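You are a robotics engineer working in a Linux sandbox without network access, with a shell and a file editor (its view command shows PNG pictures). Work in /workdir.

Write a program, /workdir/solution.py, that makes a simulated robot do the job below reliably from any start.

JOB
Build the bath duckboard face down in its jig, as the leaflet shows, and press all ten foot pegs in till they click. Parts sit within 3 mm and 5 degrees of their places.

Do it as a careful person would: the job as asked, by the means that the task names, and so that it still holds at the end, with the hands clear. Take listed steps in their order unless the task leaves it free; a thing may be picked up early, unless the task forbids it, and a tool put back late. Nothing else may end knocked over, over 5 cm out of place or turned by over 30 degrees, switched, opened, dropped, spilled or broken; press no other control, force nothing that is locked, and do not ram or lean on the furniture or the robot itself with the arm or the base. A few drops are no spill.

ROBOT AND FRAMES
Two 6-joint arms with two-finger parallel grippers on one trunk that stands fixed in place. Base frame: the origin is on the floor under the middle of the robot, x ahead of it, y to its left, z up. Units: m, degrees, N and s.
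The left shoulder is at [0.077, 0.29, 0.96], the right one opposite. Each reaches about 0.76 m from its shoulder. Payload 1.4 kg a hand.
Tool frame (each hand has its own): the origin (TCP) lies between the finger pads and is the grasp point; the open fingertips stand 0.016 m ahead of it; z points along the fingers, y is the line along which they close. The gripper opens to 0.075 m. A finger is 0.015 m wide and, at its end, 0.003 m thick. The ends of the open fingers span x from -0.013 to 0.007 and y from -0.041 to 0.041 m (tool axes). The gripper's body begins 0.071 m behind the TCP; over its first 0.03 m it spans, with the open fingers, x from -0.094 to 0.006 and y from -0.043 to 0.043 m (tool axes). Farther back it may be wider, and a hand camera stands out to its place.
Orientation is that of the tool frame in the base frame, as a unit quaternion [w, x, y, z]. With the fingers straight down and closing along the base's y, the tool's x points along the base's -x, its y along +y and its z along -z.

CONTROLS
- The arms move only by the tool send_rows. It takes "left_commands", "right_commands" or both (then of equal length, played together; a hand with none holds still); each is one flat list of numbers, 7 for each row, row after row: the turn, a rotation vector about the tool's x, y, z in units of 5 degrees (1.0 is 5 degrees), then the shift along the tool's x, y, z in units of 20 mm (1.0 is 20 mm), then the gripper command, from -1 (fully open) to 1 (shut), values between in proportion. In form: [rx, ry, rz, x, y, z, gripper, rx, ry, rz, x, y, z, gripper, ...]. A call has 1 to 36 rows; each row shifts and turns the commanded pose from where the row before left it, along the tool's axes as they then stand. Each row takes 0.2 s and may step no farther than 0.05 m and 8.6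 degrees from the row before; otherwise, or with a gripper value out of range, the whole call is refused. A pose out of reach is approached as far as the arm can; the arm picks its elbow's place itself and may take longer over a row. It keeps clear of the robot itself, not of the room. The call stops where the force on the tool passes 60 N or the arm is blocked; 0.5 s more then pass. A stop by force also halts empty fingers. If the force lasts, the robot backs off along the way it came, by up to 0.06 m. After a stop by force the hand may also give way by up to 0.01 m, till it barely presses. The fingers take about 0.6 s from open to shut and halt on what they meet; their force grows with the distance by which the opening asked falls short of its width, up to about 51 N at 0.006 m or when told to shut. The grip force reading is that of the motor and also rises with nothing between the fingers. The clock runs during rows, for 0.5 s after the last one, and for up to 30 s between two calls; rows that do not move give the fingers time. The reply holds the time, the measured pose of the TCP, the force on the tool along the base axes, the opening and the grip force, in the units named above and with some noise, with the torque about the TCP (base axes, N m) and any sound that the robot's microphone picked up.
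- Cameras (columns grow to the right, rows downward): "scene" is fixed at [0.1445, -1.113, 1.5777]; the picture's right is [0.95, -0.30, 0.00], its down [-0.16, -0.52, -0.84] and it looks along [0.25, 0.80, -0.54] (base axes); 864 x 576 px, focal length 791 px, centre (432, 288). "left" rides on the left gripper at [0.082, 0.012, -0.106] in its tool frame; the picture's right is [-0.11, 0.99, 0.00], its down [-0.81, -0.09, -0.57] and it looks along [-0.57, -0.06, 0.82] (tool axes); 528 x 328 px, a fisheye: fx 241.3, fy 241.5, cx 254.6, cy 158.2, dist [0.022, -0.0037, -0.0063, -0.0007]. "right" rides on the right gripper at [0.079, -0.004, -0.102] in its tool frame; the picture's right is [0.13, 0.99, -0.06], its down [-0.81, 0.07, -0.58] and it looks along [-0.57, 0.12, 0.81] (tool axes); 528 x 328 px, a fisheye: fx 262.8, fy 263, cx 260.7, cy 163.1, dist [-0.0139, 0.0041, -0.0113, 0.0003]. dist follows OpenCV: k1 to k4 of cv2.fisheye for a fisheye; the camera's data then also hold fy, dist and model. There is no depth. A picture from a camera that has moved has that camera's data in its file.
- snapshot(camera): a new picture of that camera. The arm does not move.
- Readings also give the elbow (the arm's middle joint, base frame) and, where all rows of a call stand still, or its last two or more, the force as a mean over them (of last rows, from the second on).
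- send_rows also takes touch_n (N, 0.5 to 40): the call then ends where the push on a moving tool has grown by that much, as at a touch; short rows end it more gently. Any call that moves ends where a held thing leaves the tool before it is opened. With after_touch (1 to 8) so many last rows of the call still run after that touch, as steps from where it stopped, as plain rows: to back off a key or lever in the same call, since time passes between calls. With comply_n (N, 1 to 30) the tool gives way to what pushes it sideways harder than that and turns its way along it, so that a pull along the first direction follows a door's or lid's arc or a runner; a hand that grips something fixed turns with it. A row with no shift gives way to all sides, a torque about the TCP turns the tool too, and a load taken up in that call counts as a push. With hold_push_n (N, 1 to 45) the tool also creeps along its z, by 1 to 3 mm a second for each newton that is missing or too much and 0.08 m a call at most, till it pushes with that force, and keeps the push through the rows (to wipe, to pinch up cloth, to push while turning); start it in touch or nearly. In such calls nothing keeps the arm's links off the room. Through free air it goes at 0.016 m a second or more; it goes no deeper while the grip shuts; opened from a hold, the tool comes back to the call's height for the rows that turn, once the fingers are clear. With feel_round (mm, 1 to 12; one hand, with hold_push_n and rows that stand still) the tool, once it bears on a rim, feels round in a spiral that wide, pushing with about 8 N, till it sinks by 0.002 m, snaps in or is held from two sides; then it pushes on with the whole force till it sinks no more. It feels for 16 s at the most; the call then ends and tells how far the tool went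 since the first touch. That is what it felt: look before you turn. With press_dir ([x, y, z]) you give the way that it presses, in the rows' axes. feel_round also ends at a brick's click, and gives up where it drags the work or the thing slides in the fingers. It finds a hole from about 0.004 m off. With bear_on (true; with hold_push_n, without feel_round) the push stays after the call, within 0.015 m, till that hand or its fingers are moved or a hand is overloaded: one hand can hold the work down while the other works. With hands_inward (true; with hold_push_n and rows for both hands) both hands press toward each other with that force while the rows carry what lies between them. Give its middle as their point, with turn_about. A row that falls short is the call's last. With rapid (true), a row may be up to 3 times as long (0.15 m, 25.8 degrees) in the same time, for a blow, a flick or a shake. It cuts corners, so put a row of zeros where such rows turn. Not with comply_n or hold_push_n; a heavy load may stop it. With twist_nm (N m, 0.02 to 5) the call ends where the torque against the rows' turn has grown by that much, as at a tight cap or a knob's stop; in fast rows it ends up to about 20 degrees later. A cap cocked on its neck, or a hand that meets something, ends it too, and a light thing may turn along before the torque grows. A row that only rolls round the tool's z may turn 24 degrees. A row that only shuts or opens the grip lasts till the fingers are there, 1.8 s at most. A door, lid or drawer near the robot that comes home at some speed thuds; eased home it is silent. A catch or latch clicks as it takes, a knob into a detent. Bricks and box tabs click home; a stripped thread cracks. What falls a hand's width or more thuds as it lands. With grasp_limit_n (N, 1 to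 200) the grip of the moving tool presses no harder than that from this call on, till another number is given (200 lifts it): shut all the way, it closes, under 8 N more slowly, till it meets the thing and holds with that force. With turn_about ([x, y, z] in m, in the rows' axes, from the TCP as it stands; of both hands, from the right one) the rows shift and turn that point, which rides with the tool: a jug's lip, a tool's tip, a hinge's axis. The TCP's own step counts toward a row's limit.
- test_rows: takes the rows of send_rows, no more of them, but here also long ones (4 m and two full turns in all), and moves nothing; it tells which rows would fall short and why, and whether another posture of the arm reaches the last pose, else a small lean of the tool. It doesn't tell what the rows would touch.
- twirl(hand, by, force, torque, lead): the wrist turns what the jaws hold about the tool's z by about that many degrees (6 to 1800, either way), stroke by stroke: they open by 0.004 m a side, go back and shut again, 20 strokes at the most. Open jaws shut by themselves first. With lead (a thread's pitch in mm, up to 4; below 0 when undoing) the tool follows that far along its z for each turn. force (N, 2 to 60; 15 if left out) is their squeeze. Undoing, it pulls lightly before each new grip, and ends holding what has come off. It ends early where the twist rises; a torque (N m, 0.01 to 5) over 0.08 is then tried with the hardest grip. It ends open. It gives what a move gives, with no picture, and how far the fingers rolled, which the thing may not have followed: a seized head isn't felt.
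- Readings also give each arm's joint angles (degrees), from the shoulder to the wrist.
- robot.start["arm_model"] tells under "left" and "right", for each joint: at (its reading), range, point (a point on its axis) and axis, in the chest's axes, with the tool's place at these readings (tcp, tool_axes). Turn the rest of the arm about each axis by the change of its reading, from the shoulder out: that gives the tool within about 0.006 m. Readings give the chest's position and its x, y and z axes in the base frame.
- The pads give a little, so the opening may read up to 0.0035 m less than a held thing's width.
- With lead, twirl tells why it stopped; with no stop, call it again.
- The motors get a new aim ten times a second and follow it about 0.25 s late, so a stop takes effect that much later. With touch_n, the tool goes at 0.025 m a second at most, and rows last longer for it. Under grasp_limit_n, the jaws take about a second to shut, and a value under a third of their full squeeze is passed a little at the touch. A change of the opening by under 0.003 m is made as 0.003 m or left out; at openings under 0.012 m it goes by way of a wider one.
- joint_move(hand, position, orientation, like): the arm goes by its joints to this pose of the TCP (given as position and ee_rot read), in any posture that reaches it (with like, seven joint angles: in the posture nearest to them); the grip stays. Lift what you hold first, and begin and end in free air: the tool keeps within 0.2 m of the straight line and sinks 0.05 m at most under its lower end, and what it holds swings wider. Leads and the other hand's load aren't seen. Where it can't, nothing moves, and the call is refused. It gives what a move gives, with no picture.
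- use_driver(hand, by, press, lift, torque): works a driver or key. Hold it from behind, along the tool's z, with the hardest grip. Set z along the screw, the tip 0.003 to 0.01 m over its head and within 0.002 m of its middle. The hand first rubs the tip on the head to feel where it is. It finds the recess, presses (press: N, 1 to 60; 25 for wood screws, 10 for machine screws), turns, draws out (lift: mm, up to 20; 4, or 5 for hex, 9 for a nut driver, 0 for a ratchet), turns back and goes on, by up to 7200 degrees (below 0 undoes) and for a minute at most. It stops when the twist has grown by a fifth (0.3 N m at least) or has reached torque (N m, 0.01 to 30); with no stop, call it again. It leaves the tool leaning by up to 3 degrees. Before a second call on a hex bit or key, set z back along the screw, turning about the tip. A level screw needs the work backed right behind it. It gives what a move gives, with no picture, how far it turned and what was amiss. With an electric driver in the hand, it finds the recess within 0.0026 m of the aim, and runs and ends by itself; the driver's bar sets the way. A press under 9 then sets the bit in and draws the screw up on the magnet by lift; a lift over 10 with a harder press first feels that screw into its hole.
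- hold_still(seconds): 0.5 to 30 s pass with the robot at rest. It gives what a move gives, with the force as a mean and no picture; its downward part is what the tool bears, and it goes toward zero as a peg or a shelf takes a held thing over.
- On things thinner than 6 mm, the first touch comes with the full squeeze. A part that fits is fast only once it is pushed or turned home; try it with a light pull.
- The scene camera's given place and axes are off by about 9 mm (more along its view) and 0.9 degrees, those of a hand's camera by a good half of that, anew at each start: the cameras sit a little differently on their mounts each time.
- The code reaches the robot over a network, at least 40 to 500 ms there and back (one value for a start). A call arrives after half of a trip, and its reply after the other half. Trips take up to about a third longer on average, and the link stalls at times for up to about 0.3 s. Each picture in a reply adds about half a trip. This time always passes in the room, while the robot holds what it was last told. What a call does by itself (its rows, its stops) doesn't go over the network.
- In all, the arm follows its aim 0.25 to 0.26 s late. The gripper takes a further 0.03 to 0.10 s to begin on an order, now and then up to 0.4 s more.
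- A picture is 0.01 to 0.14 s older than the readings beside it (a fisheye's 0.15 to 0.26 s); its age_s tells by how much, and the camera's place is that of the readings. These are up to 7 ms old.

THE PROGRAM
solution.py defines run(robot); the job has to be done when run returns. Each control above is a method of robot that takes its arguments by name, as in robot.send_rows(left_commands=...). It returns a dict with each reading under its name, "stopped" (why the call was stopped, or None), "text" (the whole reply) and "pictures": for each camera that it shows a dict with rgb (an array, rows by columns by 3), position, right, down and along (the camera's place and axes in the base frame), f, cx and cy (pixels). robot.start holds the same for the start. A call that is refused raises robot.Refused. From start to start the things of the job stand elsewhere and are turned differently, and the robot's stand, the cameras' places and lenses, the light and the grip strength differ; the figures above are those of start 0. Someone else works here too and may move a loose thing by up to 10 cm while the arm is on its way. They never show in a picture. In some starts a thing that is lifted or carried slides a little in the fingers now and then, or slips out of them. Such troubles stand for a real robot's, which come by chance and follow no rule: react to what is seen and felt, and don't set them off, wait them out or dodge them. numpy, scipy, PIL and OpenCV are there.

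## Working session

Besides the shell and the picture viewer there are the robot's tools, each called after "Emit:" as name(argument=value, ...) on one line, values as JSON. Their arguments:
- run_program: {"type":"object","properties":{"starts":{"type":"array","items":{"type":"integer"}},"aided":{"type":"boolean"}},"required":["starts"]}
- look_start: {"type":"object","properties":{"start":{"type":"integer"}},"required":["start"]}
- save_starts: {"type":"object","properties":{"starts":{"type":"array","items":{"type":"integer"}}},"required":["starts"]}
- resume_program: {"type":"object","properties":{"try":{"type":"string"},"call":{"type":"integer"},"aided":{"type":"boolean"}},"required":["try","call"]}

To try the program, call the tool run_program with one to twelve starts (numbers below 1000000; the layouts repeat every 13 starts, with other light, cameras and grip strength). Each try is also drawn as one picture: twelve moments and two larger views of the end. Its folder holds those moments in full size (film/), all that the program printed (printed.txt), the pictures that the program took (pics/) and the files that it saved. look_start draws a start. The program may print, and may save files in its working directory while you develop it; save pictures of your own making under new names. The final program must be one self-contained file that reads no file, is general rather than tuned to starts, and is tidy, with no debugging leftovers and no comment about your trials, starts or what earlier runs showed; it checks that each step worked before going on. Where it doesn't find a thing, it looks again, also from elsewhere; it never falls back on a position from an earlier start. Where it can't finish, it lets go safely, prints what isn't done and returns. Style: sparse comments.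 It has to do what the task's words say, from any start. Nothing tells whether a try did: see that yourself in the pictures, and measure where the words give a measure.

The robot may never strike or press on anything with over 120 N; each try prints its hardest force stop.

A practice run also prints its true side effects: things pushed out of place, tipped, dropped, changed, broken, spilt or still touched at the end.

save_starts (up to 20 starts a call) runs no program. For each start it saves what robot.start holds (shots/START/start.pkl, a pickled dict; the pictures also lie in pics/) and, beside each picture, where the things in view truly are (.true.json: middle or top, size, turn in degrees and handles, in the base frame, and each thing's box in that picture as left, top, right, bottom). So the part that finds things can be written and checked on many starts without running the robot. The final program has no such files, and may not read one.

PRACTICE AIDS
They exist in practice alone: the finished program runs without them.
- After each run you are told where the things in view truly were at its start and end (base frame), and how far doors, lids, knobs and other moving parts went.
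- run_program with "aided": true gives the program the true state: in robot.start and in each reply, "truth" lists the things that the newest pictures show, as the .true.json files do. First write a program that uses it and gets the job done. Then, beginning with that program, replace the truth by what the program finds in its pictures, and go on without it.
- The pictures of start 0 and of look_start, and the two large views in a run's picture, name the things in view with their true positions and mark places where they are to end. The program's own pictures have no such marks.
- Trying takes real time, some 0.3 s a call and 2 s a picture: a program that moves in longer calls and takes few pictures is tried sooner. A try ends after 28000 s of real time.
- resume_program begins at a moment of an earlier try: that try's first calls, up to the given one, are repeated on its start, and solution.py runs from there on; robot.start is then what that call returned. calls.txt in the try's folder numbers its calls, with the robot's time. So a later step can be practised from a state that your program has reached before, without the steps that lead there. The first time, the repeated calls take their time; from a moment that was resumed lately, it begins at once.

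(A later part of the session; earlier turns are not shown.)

```bash
cd /workdir && cat src/world.py src/arm.py
```

```text
class Bench:
    """The two arms, what they know of the things on the table, and how they get about and look."""

    def __init__(self, robot):
        self.robot = robot
        self.belief = Belief(View(robot.start["pictures"]["scene"]).T)
        self.arms = [Arm(robot, side, self.belief) for side in BASES]
        for arm in self.arms:
            self.belief.mounts[arm.side] = inv(arm.aim) @ View(robot.start["pictures"][arm.side]).T
        self.things = [solid([0.34, 0.86, 0.12], shift([0, 0, 0.81]))]
        self.jig, self.jig_lost = None, True

    @property
    def scale(self):
        return self.belief.scale

    @property
    def level(self):
        return self.belief.level

    def all_of(self, *kinds):
        return [thing for thing in self.things if thing.kind in kinds]

    def forget(self, stale):
        self.things = [thing for thing in self.things if thing not in stale]

    def nearest(self, point):
        return min(self.arms, key=lambda arm: norm(point - BASES[arm.side]))

    def gap(self, poses, width, skip=(), floor=None):
        things = [thing for thing in self.things if thing not in skip]
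        return clearance(poses, hand_balls(width), things, self.level if floor is None else floor)

    def arch(self, arm, q):
        """A path to motor angles that clears the things."""
        balls = hand_balls(arm.width)
        if arm.held:
            load = np.concatenate(Thing("load", arm.held.shape, arm.hold).lumps())
            balls = np.r_[balls, np.c_[load, np.zeros(len(load))]]
        things = [thing for thing in self.things if thing is not arm.held]
        best = None
        for rise, fold in ((0, 0), (4, 0), (8, 0), (14, 0), (14, 12), (22, 22), (35, 35), (25, 0)):
            detour = np.array([0, -rise, fold, 0, 0, 0]) * DEG
            count = int(norm((np.abs(q - arm.goal) + 2 * np.abs(detour)) * [2, 2, 1.5, 1, 1, 1]) / (7 * DEG)) + 3
            t = (1 - np.cos(np.linspace(0, np.pi, min(count, 33))))[:, None] / 2
            path = arm.goal + t * (q - arm.goal) + detour * np.abs(np.sin(np.pi * t)) ** 0.7
            gaps = clearance(np.array([self.belief.hand(arm.side, step) for step in path]), balls, things, self.level)
            short = (np.minimum(0.035, np.minimum(gaps[0] + 0.04 * t, gaps[-1] + 0.04 * (1 - t)))[:, 0] - gaps).max()
            if best is None or short < best[0]:
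                best = short, path
            if short < 0.004:
                break
        return best[1][1:]

    def swing(self, arm, q, fade=False):
        for _ in range(2):
            if arm.adrift:
                arm.resync()
            arm.follow(self.arch(arm, q), fade=fade)
            if np.abs(arm.q - q).max() < 4 * DEG:
                return
            note("ASTRAY", arm.side, q / DEG, (arm.q - q) / DEG, arm.bias / DEG)
            arm.adrift = True
        raise Failure("the arm does not get where it is sent")

    def rest(self, arm, turn=60):
        return np.array([turn if arm.side == "left" else -turn, 0, 95, 80, 0, 0]) * DEG

    def park(self, arm, turn=60):
        if np.abs(arm.q - self.rest(arm, turn)).max() > 5 * DEG:
            self.swing(arm, self.rest(arm, turn))

    def travel(self, arm, T):
        for other in self.arms:
            if other is not arm:
                self.park(other)
        self.swing(arm, arm.motors(T), fade=True)
        arm.learn(0.55)

    def arm_lumps(self, side, q):
        T, ball = self.belief.hand(side, q), unit(np.r_[CORNERS, np.eye(3), -np.eye(3)])
        chain = [BASES[side] - 0.08 * UP, *joints_at(side, q), apply(T, [-0.04, 0, -0.07])]
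        lumps = [np.r_[a + 0.055 * ball, b + 0.055 * ball] for a, b in zip(chain, chain[1:])]
        return lumps + [np.r_[chain[-1] + 0.07 * ball, apply(T, hand_balls(OPEN)[:, :3]), apply(T, [0.08, 0, -0.12] + 0.03 * ball)]]

    def picture(self, name):
        return View(self.robot.snapshot(camera=name)["pictures"][name])

    def locate(self, view, arm=None, state=None, width=None, count=600):
        """Masks the robot in a view, and corrects the camera's pose by the jig where that shows."""
        name = arm.side if arm else "scene"
        state = state or (arm and (arm.q, arm.way))
        view.T = self.belief.camera(name, state)
        lumps = [lump for other in self.arms if other is not arm for lump in self.arm_lumps(other.side, other.q)]
        if arm:
            lumps += [apply(self.belief.hand(name, *state), lump) for lump in hand_lumps(width or arm.width)]
            if arm.held:
                arm.held.T = arm.T @ arm.hold
        view = view.without(lumps)
        view.on_jig = bool(self.jig) and self.sight_jig(view, name, state, count)
        view.T = self.belief.camera(name, state)
        keep(self, view)
        return view

    def sight_jig(self, view, name, state, count):
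        """Learns from the jig's edges in a view; at a second try, allows for its having been pushed."""
        least = 0.6
        for slack in (0, 0.006):
            belief = copy.deepcopy(self.belief)
            belief.loosen_jig(slack)
            H, doubt = belief.expect(name, state)
            found = search(view, self.jig.shape, self.jig.T, doubt, self.all_of("slat", "batten", "peg"), 3000 if slack else count)
            note("  jig" if not slack else "  slack", name, found.support, found.count, found.step * U6, (found.step @ inv(doubt) @ found.step))
            if found.support < least or found.count < 36:
                least = max(0.68, found.support + 0.15)
                self.jig_lost |= 0 < found.support < min(0.43, found.count / 55)
            elif slack or found.step @ inv(doubt) @ found.step < 16:
                self.belief.loosen_jig(slack)
                self.belief.update(H, doubt, found)
                self.follow_jig()
                self.jig_lost = False
                return True
        return False

    def follow_jig(self):
        before = self.jig.T
        riders = [thing for thing in self.all_of("slat", "batten", "peg") if self.in_jig(thing)]
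        self.jig.T, self.jig.shape = self.belief.jig(), jig_shape(self.scale)
        for thing in riders:
            thing.T = self.jig.T @ inv(before) @ thing.T

    def in_jig(self, thing):
        return (np.abs(apply(inv(self.jig.T), thing.place)) < [0.12, 0.11, 0.07]).all()

    def look(self, arm):
        return self.locate(self.picture(arm.side), arm)

    def viewpoint(self, arm, point, distance, yaw=None):
        """A tool pose from which the hand's camera looks down on a point, clear of the fingers."""
        turn, tilt, lean, squint = choices(np.arange(-180, 180, 10) * DEG, np.arange(-30, 41, 5) * DEG,
                                           np.arange(-40, 41, 10) * DEG, np.array([0, -25, 25] if distance < 0.2 else [0]) * DEG)
        R, ray = tool_axes(turn, tilt, lean), about(0, squint) @ about(1, -20 * DEG) @ UP
        ray = (R @ ray[..., None])[..., 0]
        for reach in distance + np.arange(0, 0.25, 0.03):
            poses = pose(R, point - R @ self.belief.mounts[arm.side][:3, 3] - reach * ray)
            costs = 3 * np.arccos(np.clip(-ray[:, 2], -1, 1)) ** 2 + 0.3 * (np.abs(lean) + np.abs(squint) + strain(arm, poses, 0))
            costs += 0.1 * np.abs(arm.motors(poses) - arm.q).max(1) if yaw is None else 0.6 * np.abs(wrap(turn - yaw))
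            best, _ = cheapest(costs, lambda some: np.where(self.gap(poses[some], OPEN, floor=self.level + 0.04) > 0.02, 0, np.inf))
            if best is not None:
                return poses[best]
        raise Failure("no place to look from")

    def look_at(self, arm, point, distance=0.24, yaw=None):
        self.travel(arm, self.viewpoint(arm, point, distance, yaw))
        return self.look(arm)

    def refit(self, view, thing, spread, least=0.6):
        others = [other for other in self.all_of("jig", "block", "slat", "batten", "peg") if other is not thing]
        found = search(view, thing.shape, thing.T, spread, others, 300)
        note("  refit", thing.kind, found.support, found.count, found.step * U6)
        if found.support > least and found.count > 15:
            thing.T = found.T
        return thing.T is found.T

    def see_held(self, arm, *spreads):
        view = self.look(arm)
        arm.held.T = arm.T @ arm.hold
        if arm.width < 0.002:
            raise Failure("it is no longer in the hand")
        if any(self.refit(view, arm.held, spread, 0.65) for spread in spreads):
            arm.hold = inv(arm.T) @ arm.held.T
        return view

    def let_go(self, arm, room=0.007):
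        arm.held = None
        arm.grip(min(arm.width + room, OPEN))
        arm.rise(max(0.01, self.level + 0.08 - arm.T[2, 3]))

    def overviews(self):
        """Scene pictures, with the arms turned out of the way first one way and then others."""
        probe = View(self.robot.start["pictures"]["scene"])
        area = probe.project(np.mgrid[0.28:0.7:0.03, -0.5:0.65:0.03, self.level:self.level + 0.01].reshape(3, -1).T)
        turns, weight = (60, 40, 80, 100, 20, 0), np.ones(len(area))
        hidden = [np.array([sample(probe.without(self.arm_lumps(arm.side, self.rest(arm, turn))).usable, area) < 0.5
                            for turn in turns]) for arm in self.arms]
        for _ in range(2):
            picks = [(masks @ weight + 2 * np.arange(len(turns))).argmin() for masks in hidden]
            for arm, pick in zip(self.arms, picks):
                self.park(arm, turns[pick])
            weight += 20 * (hidden[0][picks[0]] | hidden[1][picks[1]])
            yield self.locate(self.picture("scene"))

    def views(self):
        """Ever more pictures of the whole table: the scene camera's, then the hands'."""
        yield from self.overviews()
        for x, y in itertools.product((0.52, 0.36), (0.1, 0.3, 0.5, -0.1, -0.3, -0.45)):
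            with contextlib.suppress(Failure):
                yield self.look_at(self.arms[y < 0], np.array([x, y, self.level]), 0.33)

    def seek_jig(self):
        """Finds the jig, at the start and whenever it has not been where it was expected."""
        views = self.views()
        while self.jig_lost:
            note("MOVED")
            view = next(views, None)
            if view is None:
                raise Failure("the jig was not found")
            if self.jig_lost and (found := find_jig(view, self.level, self.scale)).support > 0.38 and found.count > 100:
                if not self.jig:
                    self.jig = Thing("jig", None, found.T)
                    self.things.append(self.jig)
                self.belief.put_jig(pose(found.T[:3, :3], view.on_level(found.T[:3, 3], self.level + PLATE)))
                self.follow_jig()
                self.locate(self.picture("scene"))

    def till_jig_shows(self):
        """Has a move to the jig and a look at it repeated if the jig was no longer there."""
        self.belief.loosen_jig(0.0003)
        yield
        if self.jig_lost:
            self.seek_jig()
            yield

    def find_mount(self, arm, shots):
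        """Corrects the place of the hand's camera by the outline of the fingers."""
        for view, _, _ in shots:
            view.T = self.belief.mounts[arm.side]
        doubt = covariance([0.4, 0.4, 0.4, 5, 4, 5])
        guesses = [search(view, finger_shape(width), np.eye(4), doubt, count=3000).T for view, _, width in shots]
        T = max(guesses, key=lambda guess: sum(fit(view, finger_shape(width), guess, doubt / 100, reaches=(2,)).count
                                               for view, _, width in shots))
        fits = [fit(view, finger_shape(width), np.eye(4), doubt, reaches=(3, 2, 2), step=six(T)) for view, _, width in shots]
        step = np.linalg.solve(inv(doubt) + sum(found.information for found in fits),
                               sum((found.information + inv(doubt)) @ found.step for found in fits))
        note("mount", arm.side, step * U6, [found.support for found in fits])
        self.belief.mounts[arm.side] = inv(nudge(step)) @ self.belief.mounts[arm.side]

    def first_looks(self, arm):
        """Looks at the jig from high up, with several openings of the fingers; returns how often it showed."""
        outward = np.arctan2(*(self.jig.place - BASES[arm.side])[1::-1])
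        shots, seen = [], 0
        for opening, distance, turn in ((0.075, 0.30, 0), (0.048, 0.25, -70), (0.021, 0.22, 0), (0.036, 0.25, 70)):
            arm.opening = opening
            self.travel(arm, self.viewpoint(arm, self.jig.place, distance, outward + turn * DEG))
            shots.append((self.picture(arm.side), (arm.q, arm.way), arm.width))
        self.find_mount(arm, shots)
        for view, state, width in shots:
            self.belief.moved(arm.side, 30 * DEG)
            seen += self.locate(view, arm, state, width, 6000).on_jig
        return seen

    def calibrate(self, arm):
        """Learns the arm's errors from views of the jig, at last from those that tell most."""
        for _ in range(4):
            self.seek_jig()
            with contextlib.suppress(Failure):
                if self.first_looks(arm) > 2 and not self.jig_lost:
                    poses = self.far_poses(arm)
                    for _ in range(min(4, len(poses))):
                        gains = [np.linalg.det(self.belief.expect(arm.side, (arm.motors(T), 0))[1]) for T in poses]
                        self.travel(arm, poses.pop(np.argmax(gains)))
                        self.look(arm)
                    if not self.jig_lost:
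                        return
        raise Failure("the jig was not seen from the hand")

    def far_poses(self, arm):
        """Tool poses from all over the arm's range in which its camera has the jig in view."""
        view = View(self.robot.start["pictures"][arm.side])

        def shown(T):
            view.T = T @ self.belief.mounts[arm.side]
            return len(trace(view, self.jig.shape, self.jig.T)[0])

        x, y, yaw, tilt = choices(np.arange(-0.27, 0.01, 0.09), np.arange(-0.36, 0.25, 0.12), np.arange(0, 360, 30) * DEG,
                                  np.array([-35, 15, 55]) * DEG)
        poses = pose(tool_axes(yaw, tilt), self.jig.place + np.c_[x, y, 0 * x + 0.11])
        poses = poses[(strain(arm, poses) < 1) & (np.abs(arm.motors(poses)[:, 0]) < 55 * DEG)]
        return [T for T in poses[self.gap(poses, OPEN, floor=self.level + 0.04) > 0.02] if shown(T) > 150]


OPEN = 0.075
STIFFNESS = np.array([80, 80, 80, 10, 10, 10])
DITHER = np.array([0.52, 0.85, -0.72, 0.6, -0.55, 0.4]) * DEG
FRICTION = np.array([0.25, 1.0, 0.45, 0.35, 0.5, 0.3]) * DEG
FADE = np.linspace(2.5, 0.9, 10)
LONGEST_LEAD, WIDEST_LEAD = 0.22, 37 * DEG  # a call that ends farther from its command counts as blocked
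PADS = np.array([0.001, 0, 0.011])


class Failure(Exception):
    """A step did not work out."""


class Arm:
    """Moves one arm by true poses. A fading dither frees its joints from their friction."""

    def __init__(self, robot, side, belief):
        self.robot, self.side, self.belief = robot, side, belief
        self.q, self.bias, self.way = np.zeros(6), np.zeros(6), np.zeros(6)
        self.read(robot.start)
        self.aim = forward(side, self.q)
        self.opening, self.goal = OPEN, self.q
        self.held, self.hold, self.adrift, self.clicks = None, None, False, 0

    @property
    def T(self):
        return self.belief.hand(self.side, self.q, self.way)

    def motors(self, T):
        return self.belief.motors(self.side, T)

    def read(self, reply):
        angles = np.delete(reply[self.side + "_joint angles"], 2) - [0, 0, 0, 0, 90, 0]
        q = angles * DEG * ([-1, 1, 1, 1, 1, -1] if self.side == "left" else [1, 1, 1, 1, -1, 1])
        T, turn = forward(self.side, q), Rotation.from_quat(np.roll(reply[self.side + "_ee_rot"], -1))
        error = np.r_[reply[self.side + "_position"] - T[:3, 3], rotvec(turn.as_matrix() @ T[:3, :3].T), np.zeros(6)]
        weight = np.repeat([8, 1, 1.3], [3, 3, 6])
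        q += np.linalg.lstsq(np.r_[jacobian(self.side, q), np.eye(6)] * weight[:, None], error * weight, rcond=None)[0]
        self.belief.moved(self.side, np.abs(q - self.q).max())
        self.q, self.width, self.reply = q, reply[self.side + "_grip_width"], reply

    def send(self, commands, **options):
        """Plays joint commands as rows."""
        rows = []
        for q in commands:
            goal = forward(self.side, np.clip(q, LOWEST - 2 * DEG, HIGHEST + 2 * DEG))
            step = six(inv(self.aim) @ goal)
            for left in range(int(max(norm(step[:3]) / (8.4 * DEG), norm(step[3:]) / 0.048)) + 1, 0, -1):
                step = six(inv(self.aim) @ goal) / left
                self.aim = self.aim @ nudge(step)
                rows.append([*step[:3] / (5 * DEG), *step[3:] / 0.02, 1 - 2 * self.opening / OPEN])
        for first in range(0, len(rows), 36):
            self.read(self.robot.send_rows(**{self.side + "_commands": np.ravel(rows[first:first + 36]).tolist()}, **options))
            self.clicks += any(sound in self.reply["text"].partition("heard")[2] for sound in ("snap", "click"))
            if self.reply["stopped"]:
                note("STOP", self.reply["stopped"])
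                self.aim, self.goal, self.adrift = forward(self.side, self.q), self.q, True
                raise Failure(self.reply["stopped"])
            if "out of reach" in self.reply["text"]:
                self.resync()
                raise Failure("a pose was out of reach")

    def resync(self):
        """Makes the commanded pose, which a stop leaves in doubt, a known one again."""
        T = self.aim = forward(self.side, self.q)
        with contextlib.suppress(self.robot.Refused):
            self.read(self.robot.joint_move(hand=self.side, position=T[:3, 3].tolist(),
                                            orientation=np.roll(Rotation.from_matrix(T[:3, :3]).as_quat(), 1).tolist()))
        self.goal, self.bias, self.adrift = self.q, np.zeros(6), False

    def follow(self, path, shake=0.0, fade=True, load=0.0):
        """Runs along motor angles, with a dither on the way and one that fades at the end."""
        sizes = np.r_[np.full(len(path), shake), FADE if fade else [], 0]
        path = np.r_[path, [path[-1]] * (len(sizes) - len(path))]
        self.goal = path[-1]
        self.send(path - self.bias + load + np.outer(sizes * (-1) ** np.arange(len(sizes))[::-1], DITHER))
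        self.way = np.tanh((self.goal + load - self.q) / (0.3 * DEG)) * (not fade)

    def line(self, poses, pace):
        start, path = self.belief.hand(self.side, self.goal), []
        for T in poses:
            step = six(inv(start) @ T)
            count = int(max(norm(step[3:]), 0.15 * norm(step[:3])) / pace) + 1
            path += [start @ nudge(step * k / count) for k in range(1, count + 1)]
            start = T
        return self.motors(np.array(path))

    def glide(self, *poses, pace=0.004, fade=True, push=0.0):
        """Goes through poses in straight lines, bearing down by push newtons."""
        self.follow(self.line(poses, pace), 1.9, fade, -push * jacobian(self.side, self.q)[2] / STIFFNESS)

    def slide(self, T, pace=0.003):
        """Goes straight without a dither, the commands ahead by the joints' friction."""
        path = self.line([T], pace)
        self.way, self.goal = np.tanh((path[-1] - self.goal) / (0.15 * DEG)), path[-1]
        self.send(path - self.bias + FRICTION * self.way)

    def learn(self, gain):
        """In free air, takes note of how far the joints hang off their commands."""
        self.bias = np.clip(self.bias + gain * np.clip(self.q - self.goal, -DEG, DEG), -2 * DEG, 2 * DEG)

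    def settle(self, T):
        self.glide(T, pace=0.006)
        self.learn(0.3)

    def rise(self, height, pace=0.006):
        self.goal = self.q
        self.glide(self.T, shift(height * UP) @ self.T, pace=pace, fade=False)

    def lift(self, height):
        self.goal = self.q
        self.slide(shift(height * UP) @ self.T, 0.005)

    def bear(self, poses, forces, shake=0.0):
        """Presses down by each force for one row, at one pose or at one for each."""
        path = self.motors(poses) + np.zeros((len(forces), 1))
        J = np.array([jacobian(self.side, q, PADS)[:3] for q in path])
        leads = -np.c_[forces] * J[:, 2] / STIFFNESS
        sizes = np.max([norm(J @ leads[..., None], axis=1) / LONGEST_LEAD, leads[:, 1:4].sum(1, keepdims=True) / WIDEST_LEAD], 0)
        dither = np.outer(shake * (-1) ** np.arange(len(forces)), DITHER)
        self.goal = path[-1]
        self.send(np.r_[path + leads / np.maximum(sizes / 1.45, 1) + dither, (path + leads / np.maximum(sizes, 1))[-1:]] - self.bias)

    def grip(self, opening):
        self.opening = opening
        self.send([inverse(self.side, self.aim)] * (2 if opening else 5), grasp_limit_n=200)
```

```bash
cd /workdir && cat src/pegs.py src/main.py
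```

```text
Hop = collections.namedtuple("Hop", "peg arm grasp opening goal")
ANGLES, HOLDS = 72, 74
TILTS = np.arange(-35, 61, 5) * DEG
LEANS = np.arange(-24, 25, 8) * DEG
Pinch = collections.namedtuple("Pinch", "along low opening lengthwise drawback")
PINCHES = [Pinch(0.0, 0.0, 0.032, False, 0.0),  # round the head
           Pinch(0.011, 0.001, 0.046, True, 2.0),  # from head to tip
           Pinch(0.015, 0.003, 0.020, False, 1.5),  # round the shank
           Pinch(0.0, 0.012, 0.026, True, 2.0)]  # by the head's faces, above the shank
GRIP_DEPTH = 0.002  # how far the fingertips reach past the middle of a head that is to be pressed


def level_frame(T):
    """A level frame at a peg's head that turns with a lying peg."""
    return pose(about(2, 0 if stance(T) else np.arctan2(-T[1, 2], -T[0, 2])), apply(T, HEAD))


def peg_grasps(T, scale, cramped):
    """Sets of tool poses round a peg, each with its opening, its costs and the holds that result.

    A hold is the peg's angle in the fingers in steps of 5 degrees; in the last two they close along it.
    """
    frame, tip, way = level_frame(T), -T[:3, 2], stance(T)
    cramped = cramped and not way
    for along, low, opening, lengthwise, drawback in PINCHES[:1 if way else 4 if cramped else 2]:
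        yaw, tilt, lean, aside = choices(np.arange(0, 360, 10 if way else 15 if cramped else 90) * DEG, TILTS,
                                         [0] if way else LEANS, [0, -0.004, 0.004] if cramped else [0])
        R = frame[:3, :3] @ tool_axes(yaw, tilt, lean)
        local = tip @ R
        skew = np.abs(np.arcsin(np.minimum(np.abs(local[:, 1]), 1)) / DEG - 90 * lengthwise)
        angle = np.arctan2(local[:, 0], local[:, 2]) / DEG
        ahead = (np.abs(angle) < 63) & (not lengthwise)
        keep = (skew < 40) & (~ahead | ((skew < 10) & (along == 0)))
        back = np.where(ahead & (way == 0), GRIP_DEPTH - (local @ (fingertips(0) - PADS).T).max(1), along)
        middle = frame[:3, 3] + np.outer(back, tip) + np.outer(aside, frame[:3, 1])
        poses = tips_at(R, middle, frame[2, 3] + (-GRIP_DEPTH if way else low - scale * HEAD_R), opening)
        costs = (drawback + (lean / (12 * DEG)) ** 2 + (skew / 20) ** 2 + 50 * np.abs(aside) + 0.3 * (tilt / (30 * DEG) - 0.6) ** 2
                 + (np.maximum(tilt / DEG - (50 if way else 40), 0) / 6) ** 2)
        holds = np.where(lengthwise, ANGLES + (local[:, 1] > 0), np.round(angle / 5).astype(int) % ANGLES)
        yield poses[keep], opening, costs[keep], holds[keep]


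class Pegger(Builder):
    """Brings the pegs to their holes and presses them home."""

    def __init__(self, robot):
        super().__init__(robot)
        self.home, self.clicked, self.presses = {}, 0, collections.Counter()
        self.sweep, self.snags = None, []

    @property
    def tip(self):
        return -PEG_L * self.scale * UP

    def sockets(self):
        return [(bar, hole * self.scale) for bar in self.all_of("batten") if self.in_jig(bar) for hole in BATTEN_HOLES]

    def mouth(self, index):
        bar, hole = self.sockets()[index]
        return apply(bar.T, hole)

    def open_sockets(self):
        return [k for k in range(len(self.sockets())) if k not in self.home]

    def socket_of(self, peg):
        """The number of the hole in which a peg stands, or None."""
        return next((k for k in self.open_sockets() if stance(peg.T) > 0 and norm((peg.place - self.mouth(k))[:2]) < 0.007
                     and apply(peg.T, self.tip)[2] < self.mouth(k)[2] - 0.003), None)

    def loose_pegs(self):
        return [peg for peg in self.all_of("peg") if peg not in self.home.values()]

    def note_pegs(self, view, focus=np.inf):
        """Adds the pegs that a view shows; those near its focus count as seen well."""
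        if not any(self.refit(view, block, [0.2, 0.2, 1.5, 3, 3, 0.5]) or len(trace(view, block.shape, block.T)[0]) < 40
                   for block in self.all_of("block")):
            self.note_block(view)
        shape, mouths = PegShape(self.scale), map(self.mouth, self.open_sockets())
        for found in find_pegs(view, shape, self.level, self.all_of("jig", "block", "slat", "batten"), mouths):
            if not any(same_peg(view, peg.T, found.T) for peg in self.all_of("peg")):
                peg = Thing("peg", shape, found.T)
                peg.doubt = 1.5 * inv(found.information)
                peg.sure = (stance(peg.T) > 0 and found.count >= 24) or norm((peg.place - focus)[:2]) < 0.04
                note("found peg", "ULD"[1 - stance(peg.T)], apply(peg.T, HEAD) * 1000, -peg.T[:3, 2], found.support, found.count)
                self.things.append(peg)

    def inspect(self, point, distance=0.17):
        """Looks closely at a spot and notes anew what lies there."""
        point = np.minimum(point, [1, 1, self.level + 0.03])
        self.forget([peg for peg in self.loose_pegs() if norm((peg.place - point)[:2]) < 0.03])
        self.note_pegs(self.look_at(self.nearest(point), point, distance), point)

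    def views_of(self, kind):
        for x, y in ((0.04, 0), (0, -0.08), (0.11, 0), (0, 0.08), (-0.08, 0)):
            for point in [apply(thing.T, [x, y, 0]) for thing in self.all_of(kind)]:
                with contextlib.suppress(Failure):
                    yield self.look_at(self.nearest(point), point, 0.25 if kind == "block" else 0.2)

    def survey_pegs(self):
        """Makes sure of the pegs that are known; while there is none, looks ever farther afield."""
        while not self.loose_pegs() or not all(peg.sure for peg in self.loose_pegs()):
            if self.loose_pegs():
                self.inspect(apply(next(peg for peg in self.loose_pegs() if not peg.sure).T, 2 * HEAD))
                continue
            self.sweep = self.sweep or itertools.chain(self.views_of("block"), self.overviews(), self.views_of("jig"),
                                                       self.views(), self.views_of("block"), self.views())
            if not (view := next(self.sweep, None)):
                return
            self.note_pegs(view)

    def peg_lay_bys(self):
        """Poses for a lying peg on the free table between the arms."""
        spots = np.c_[(*choices([0.29, 0.26, 0.33], [-0.08, 0.08, 0.0], [self.level - MAT + HEAD_R * self.scale]),)]
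        fixed = [thing for thing in self.things if thing.kind != "peg"]
        room = np.minimum(clearance(shift(spots), np.zeros((1, 4)), fixed, 0), 0.069)
        return [lying(spot, yaw * DEG, self.scale) for spot in spots[np.argsort(-room, kind="stable")[:2]] for yaw in range(0, 360, 15)]

    def posture(self, arm, poses):
        q = arm.motors(poses)
        return strain(arm, poses) + 0.1 * q[..., 4] ** 2 + 0.05 * q[..., 5] ** 2

    def grip_costs(self, arm, T, real):
        """For each hold, the cost of the best hand round a peg at this pose, and that hand's pose and opening."""
        table, best = np.full(HOLDS, np.inf), {}
        floor = min(apply(T, HEAD)[2] - HEAD_R, self.level) - 0.004
        skip = [] if real else self.loose_pegs()
        snags = real * sum(norm(T[:3, 3] - spot) < 0.03 for spot in self.snags)
        for poses, opening, costs, holds in peg_grasps(T, self.scale, real):
            costs = costs + self.posture(arm, poses) + snags * (snags + 1.5 * np.random.random(HOLDS)[holds])
            able = np.flatnonzero(np.isfinite(costs))
            costs[able] += crowding(self.gap(poses[able], opening, skip, floor) + 0.0015, 0.0055) * 2
            for k in able:
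                if costs[k] < table[holds[k]]:
                    table[holds[k]], best[holds[k]] = costs[k], (inv(level_frame(T)) @ poses[k], opening)
        return table, best

    def next_hop(self):
        """Shares the pegs out among the holes; returns the first carry of the cheapest route, by way of lay-bys or not."""
        pegs, lay_bys, empty = self.loose_pegs(), self.peg_lay_bys(), self.open_sockets()
        stations = [peg.T for peg in pegs] + lay_bys + [shift(self.mouth(k) + HEAD_H * self.scale * UP) for k in empty]
        first, last = len(pegs), len(pegs) + len(lay_bys)
        grips = [[self.grip_costs(arm, T, k < first) for k, T in enumerate(stations)] for arm in self.arms]
        takes = np.array([[table for table, _ in row] for row in grips])

        def hop(source, costs, goal):
            side, hold = np.unravel_index(costs.argmin(), costs.shape)
            return Hop(pegs[source], self.arms[side], *grips[side][source][1][hold], goal)

        for source, peg in enumerate(pegs):
            if self.socket_of(peg) is not None and np.isfinite(takes[:, source].min()):
                return hop(source, takes[:, source], self.socket_of(peg))
        puts = takes.copy()
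        puts[:, first:last, :ANGLES] = np.min([np.roll(takes[:, first:last, :ANGLES], k, 2) + 0.2 * k * k for k in range(-4, 5)], 0)
        puts[:, :first] = takes[:, last:] = np.inf
        puts[:, last:] += [[30 * self.presses[k]] for k in empty]
        carries = takes[:, :, None] + puts[:, None] + 4
        hops = carries.min((0, 3))
        routes = csgraph.shortest_path(hops)
        totals = np.minimum(routes[:first, last:], 1000)
        # The arms press least hard at the far holes, so these come first, while the parts can still give.
        far = [100 * max(norm((self.mouth(k) - BASES[self.nearest(self.mouth(k)).side])[:2]), 0.55) for k in empty]
        source, socket = min(zip(*linear_sum_assignment(totals)), key=lambda pair: (totals - far)[pair])
        note("routes", [totals[pair] for pair in zip(*linear_sum_assignment(totals))])
        if totals[source, socket] == 1000:
            self.forget(pegs)
            raise Failure("no peg is within reach")
        target = (hops[source] + routes[:, last + socket]).argmin()
        return hop(source, carries[:, source, target], (lay_bys + empty)[target - first])

    def see_peg(self, view, peg):
        """Makes sure of a peg's place, unless something stands in the way."""
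        others = [thing for thing in self.all_of("jig", "block", "slat", "batten", "peg") if thing is not peg]
        if self.socket_of(peg) is not None:
            self.see_standing(view, peg, self.socket_of(peg))
        elif stance(peg.T) or len(trace(view, peg.shape, peg.T, others)[0]) > 0.7 * len(trace(view, peg.shape, peg.T)[0]) > 18:
            if not self.refit(view, peg, peg.doubt + covariance([2, 2, 0, 1.5, 1.5, 1.5]), 0.55):
                raise Failure("the peg is not where it was")

    def see_standing(self, view, peg, index):
        """Finds how far a peg sticks out of its hole."""
        self.refit(view, self.sockets()[index][0], [0.2, 0.1, 0.2, 0.5, 0.5, 0.3])
        peg.T = shift(self.mouth(index) + (HEAD_H + 0.005) * UP)
        if not self.refit(view, peg, [2, 2, 0.1, 0.7, 0.7, 5], 0.55):
            raise Failure("the peg is not in its hole")

    def take_peg(self, arm, peg, grasp, opening):
        def over(height):
            return shift(height * UP) @ level_frame(peg.T) @ grasp

        arm.opening = opening
        self.travel(arm, over(0.03))
        self.see_peg(self.look(arm), peg)
        arm.settle(over(0.014 if stance(peg.T) > 0 else 0.02))
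        arm.slide(over(0 if stance(peg.T) > 0 else -0.004))
        note("at grasp", six(inv(over(0)) @ arm.T) * U6, "dz", (arm.T - over(0))[2, 3] * 1000)
        if norm((arm.T - over(0))[:3, 3]) > 0.012:
            raise Failure("the hand did not get to the peg")
        arm.grip(0)
        note("closed", arm.width * 1000)
        if arm.width < 0.002:
            raise Failure("the fingers did not close on the peg")
        local = inv(arm.T) @ peg.T
        lengthwise = arm.width > 0.022 or 0.0058 < arm.width < 0.011
        axis = unit(local[:3, 2] * ([0, 1, 0] if lengthwise else [1, 0, 1]) + [1e-6, 0, 0])
        across = unit(np.cross([0, 1, 0], axis))
        R = np.c_[across, np.cross(axis, across), axis]
        pivot = self.tip / 2 if arm.width > 0.022 else HEAD
        arm.held, arm.hold = peg, pose(R, apply(local, pivot) * [1, 0, 1] - R @ pivot)
        note("hold", apply(arm.hold, HEAD) * 1000, np.arctan2(-arm.hold[0, 2], -arm.hold[2, 2]) / DEG)

    def put_axes(self, arm, T, pivot, leans, floor):
        """The best tool axes that bring the held peg to a pose, leant about a point of it if need be."""
        roll, lean = choices(np.arange(0, 360, 5) * DEG, np.array(leans) * DEG)
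        poses = T @ shift(pivot) @ pose(about(2, roll) @ about(1, lean), np.zeros(3)) @ shift(-pivot) @ inv(arm.hold)
        costs = self.posture(arm, poses) + (lean / (6 * DEG)) ** 2 + (poses[:, 2, 1] / 0.25) ** 2
        best, cost = cheapest(costs, lambda some: crowding(self.gap(poses[some], arm.width + 0.008, [arm.held], floor), 0.004))
        if best is None:
            raise Failure("the peg cannot be put there as it is held")
        note("put", cost, "tilt", -np.arcsin(poses[best, 2, 0]) / DEG, "lean", lean[best] / DEG, "q", arm.motors(poses[best]) / DEG)
        return poses[best]

    def lay_peg(self, arm, T):
        peg, floor = arm.held, self.level - MAT
        tool = self.put_axes(arm, T, HEAD, range(-90, 91, 5), floor - 0.008)
        lowest = min(apply(tool @ arm.hold, self.tip)[2], apply(tool, hand_balls(arm.width)[:, :3])[:, 2].min(), floor)
        tool = shift((floor - lowest) * UP) @ tool
        self.travel(arm, shift(0.02 * UP) @ tool)
        arm.slide(shift(-0.002 * UP) @ tool)
        peg.T, arm.held = arm.T @ arm.hold, None
        note("laid", (arm.T - tool)[:3, 3] * 1000, apply(peg.T, HEAD) * 1000, -peg.T[:3, 2])
        arm.grip(arm.width + 0.004)
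        arm.grip(arm.width + 0.006)
        arm.lift(0.03)
        self.inspect(apply(peg.T, 2 * HEAD))

    def insert(self, arm, index):
        """Sets the held peg's shank into a hole, trying where the hole most likely is after each miss."""
        peg, bar = arm.held, self.sockets()[index][0]

        def plan():
            home = shift(self.mouth(index) + (HEAD_H + 0.002) * UP)
            R = self.put_axes(arm, home, self.tip, range(-6, 7, 2), self.level)[:3, :3]
            return R, about(2, arm.motors(pose(R, self.mouth(index)))[0])

        def over(offset, height):
            return pose(R, self.mouth(index) + axes @ [*offset, height] - R @ apply(arm.hold, self.tip))

        def miss():
            return (apply(arm.T @ arm.hold, self.tip) - self.mouth(index)) @ axes

        for _ in self.till_jig_shows():
            R, axes = plan()
            self.travel(arm, over((0, 0), 0.03))
            self.refit(self.see_held(arm, [1, 6, 0.1, 2, 0.5, 2]), bar, [0.2, 0.1, 0.2, 0.5, 0.5, 0.3])
        note("hold", apply(arm.hold, HEAD) * 1000, np.arctan2(-arm.hold[0, 2], -arm.hold[2, 2]) / DEG)
        R, axes = plan()
        spots = np.mgrid[-18:19, -8:9].transpose(1, 2, 0) * 0.0005
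        chance, drift = 1 / (1 + ((spots / [0.003, 0.0013]) ** 2).sum(2)) ** 2, np.array([0.001, 0.0])
        for attempt in range(14):
            aim = spots.reshape(-1, 2)[ndimage.gaussian_filter(chance, 2).argmax()]
            arm.settle(over(aim - drift, 0.007))
            if attempt % 4 == 0:
                self.refit(self.see_held(arm, [0.5, 1.5, 0.1, 0.5, 0.3, 0.5]), bar, [0.1, 0.1, 0.1, 0.5, 0.5, 0.3])
                note("hold", apply(arm.hold, HEAD) * 1000, np.arctan2(-arm.hold[0, 2], -arm.hold[2, 2]) / DEG)
            above = miss()
            arm.slide(over(aim - drift, -0.008))
            landed = miss()
            note("try", aim * 1000, drift * 1000, "above", above * 1000, "landed", landed * 1000)
            if landed[2] < -0.0015:
                arm.bear(over(landed[:2], -0.006), [3, 5, 7, 7, 7], 1.2)
                note("deeper", miss() * 1000)
                if miss()[2] < -0.006:
                    return
            # A tip that misses skids outward, so the hole is nowhere along its track.
            track = np.linspace([min(landed[0], aim[0]), landed[1]], landed[:2], 6)
            chance *= 1 - 0.9 * np.exp(-(norm(spots[:, :, None] - track, axis=3).min(2) / 0.0015) ** 4)
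            drift[1] += 0.6 * np.clip(landed[1] - aim[1], -0.003, 0.003)
            arm.lift(0.007)
        raise Failure("the peg did not go into its hole")

    def press(self, arm, index):
        """Presses the held peg ever harder till it clicks, twisting it to and fro so that it does not bind."""
        peg, arm.held, before = arm.held, None, arm.clicks
        top = (arm.T @ arm.hold)[:3, 3]
        twist = about(2, 12 * DEG * np.sin(np.arange(1, 13) * np.pi / 6))
        poses = pose(twist, [*top[:2], self.mouth(index)[2] + HEAD_H + 0.002]) @ shift(-top) @ arm.T
        self.presses[index] += 1
        for force in (15, 19, 22, 24, 24, 27, 27, 31):
            arm.bear(poses, np.full(len(poses), force), 1.0)
            note("push", force, ((arm.T @ arm.hold)[:3, 3] - self.mouth(index) - HEAD_H * UP) @ about(2, arm.q[0]) * 1000, arm.reply[arm.side + "_force"] @ about(2, arm.q[0]), true("peg", top), arm.clicks - before)
            if arm.clicks > before:
                break
        arm.bear(poses[-1], force * np.array([1, 1, 0.55, 0.3, 0.1, 0.03]))
        peg.T = arm.T @ arm.hold
        note("eased", (peg.place - self.mouth(index) - HEAD_H * UP) * 1000)
        if arm.clicks == before and self.refit(self.look(arm), peg, [2, 10, 0.1, 3, 0.5, 5], 0.7) and self.socket_of(peg) is None:
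            arm.held, arm.hold = peg, inv(arm.T) @ peg.T
            raise Failure("the peg is not in its hole")
        peg.T = shift(self.mouth(index) + (HEAD_H + 0.005) * UP)
        arm.grip(0.03)
        arm.lift(0.025)

    def release_peg(self, arm, peg):
        """Lays down a peg that is still held, or else just draws the hand back."""
        peg.sure = False
        if arm.held:
            peg.T = arm.T @ arm.hold
        if arm.held and arm.width > 0.002:
            with contextlib.suppress(Failure):
                arm.lift(0.03)
                return self.lay_peg(arm, max(self.peg_lay_bys(), key=lambda T: T[0, 2] - norm(T[:3, 3] - BASES[arm.side])))
        with contextlib.suppress(Failure):
            self.let_go(arm, 0.012)

    def move_peg(self, peg, arm, grasp, opening, goal):
        note("HOP", "ULD"[1 - stance(peg.T)], peg.place * 1000, arm.side, "tilt", -np.arcsin(grasp[2, 0]) / DEG, "lean", np.arcsin(grasp[2, 1]) / DEG, "open", opening * 1000, goal if isinstance(goal, int) else "lay-by")
        source, before, standing = peg.place, arm.clicks, self.socket_of(peg) is not None
        try:
            self.take_peg(arm, peg, grasp, opening)
            if not standing:
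                arm.lift(0.036)
                if not isinstance(goal, int):
                    return self.lay_peg(arm, goal)
                self.insert(arm, goal)
            self.press(arm, goal)
        except Failure as trouble:
            note("FAILED", trouble, arm.width * 1000)
            self.snags.append(source)
            self.release_peg(arm, peg)
        if isinstance(goal, int) and (arm.clicks > before or self.presses[goal] > 4):
            self.home[goal], peg.T, self.sweep = peg, shift(self.mouth(goal) + HEAD_H * self.scale * UP), None
            self.clicked += arm.clicks > before
            checkpoint(self, f"peg{len(self.home)}")

    def press_all(self):
        for view in self.views_of("block"):
            self.note_pegs(view)
            if len(self.all_of("peg")) >= len(self.sockets()):
                break
        for _ in range(60):
            if not self.open_sockets():
                return
            self.seek_jig()
            with contextlib.suppress(Failure):
                self.survey_pegs()
                if not self.loose_pegs():
                    return
                self.move_peg(*self.next_hop())


def run(robot):
    job = Pegger(robot)
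    try:
        job.seek_jig()
        for arm in job.arms:
            job.calibrate(arm)
        job.lay_all("slat")
        job.lay_all("batten")
        job.press_all()
    except (Failure, robot.Refused) as trouble:
        print("Stopped:", trouble)
    for arm in job.arms:
        with contextlib.suppress(Failure, robot.Refused):
            if arm.held:
                job.recover(arm)
            job.park(arm)
    missing = {kind: job.seated(kind).count(None) if job.jig else "all" for kind in ("slat", "batten")}
    missing["peg"] = 2 * len(BATTEN_HOLES) - job.clicked
    undone = [f"{count} {kind}(s)" for kind, count in missing.items() if count]
    print("Not in place: " + ", ".join(undone) if undone else "The duckboard is built, and all ten pegs have clicked.")
```

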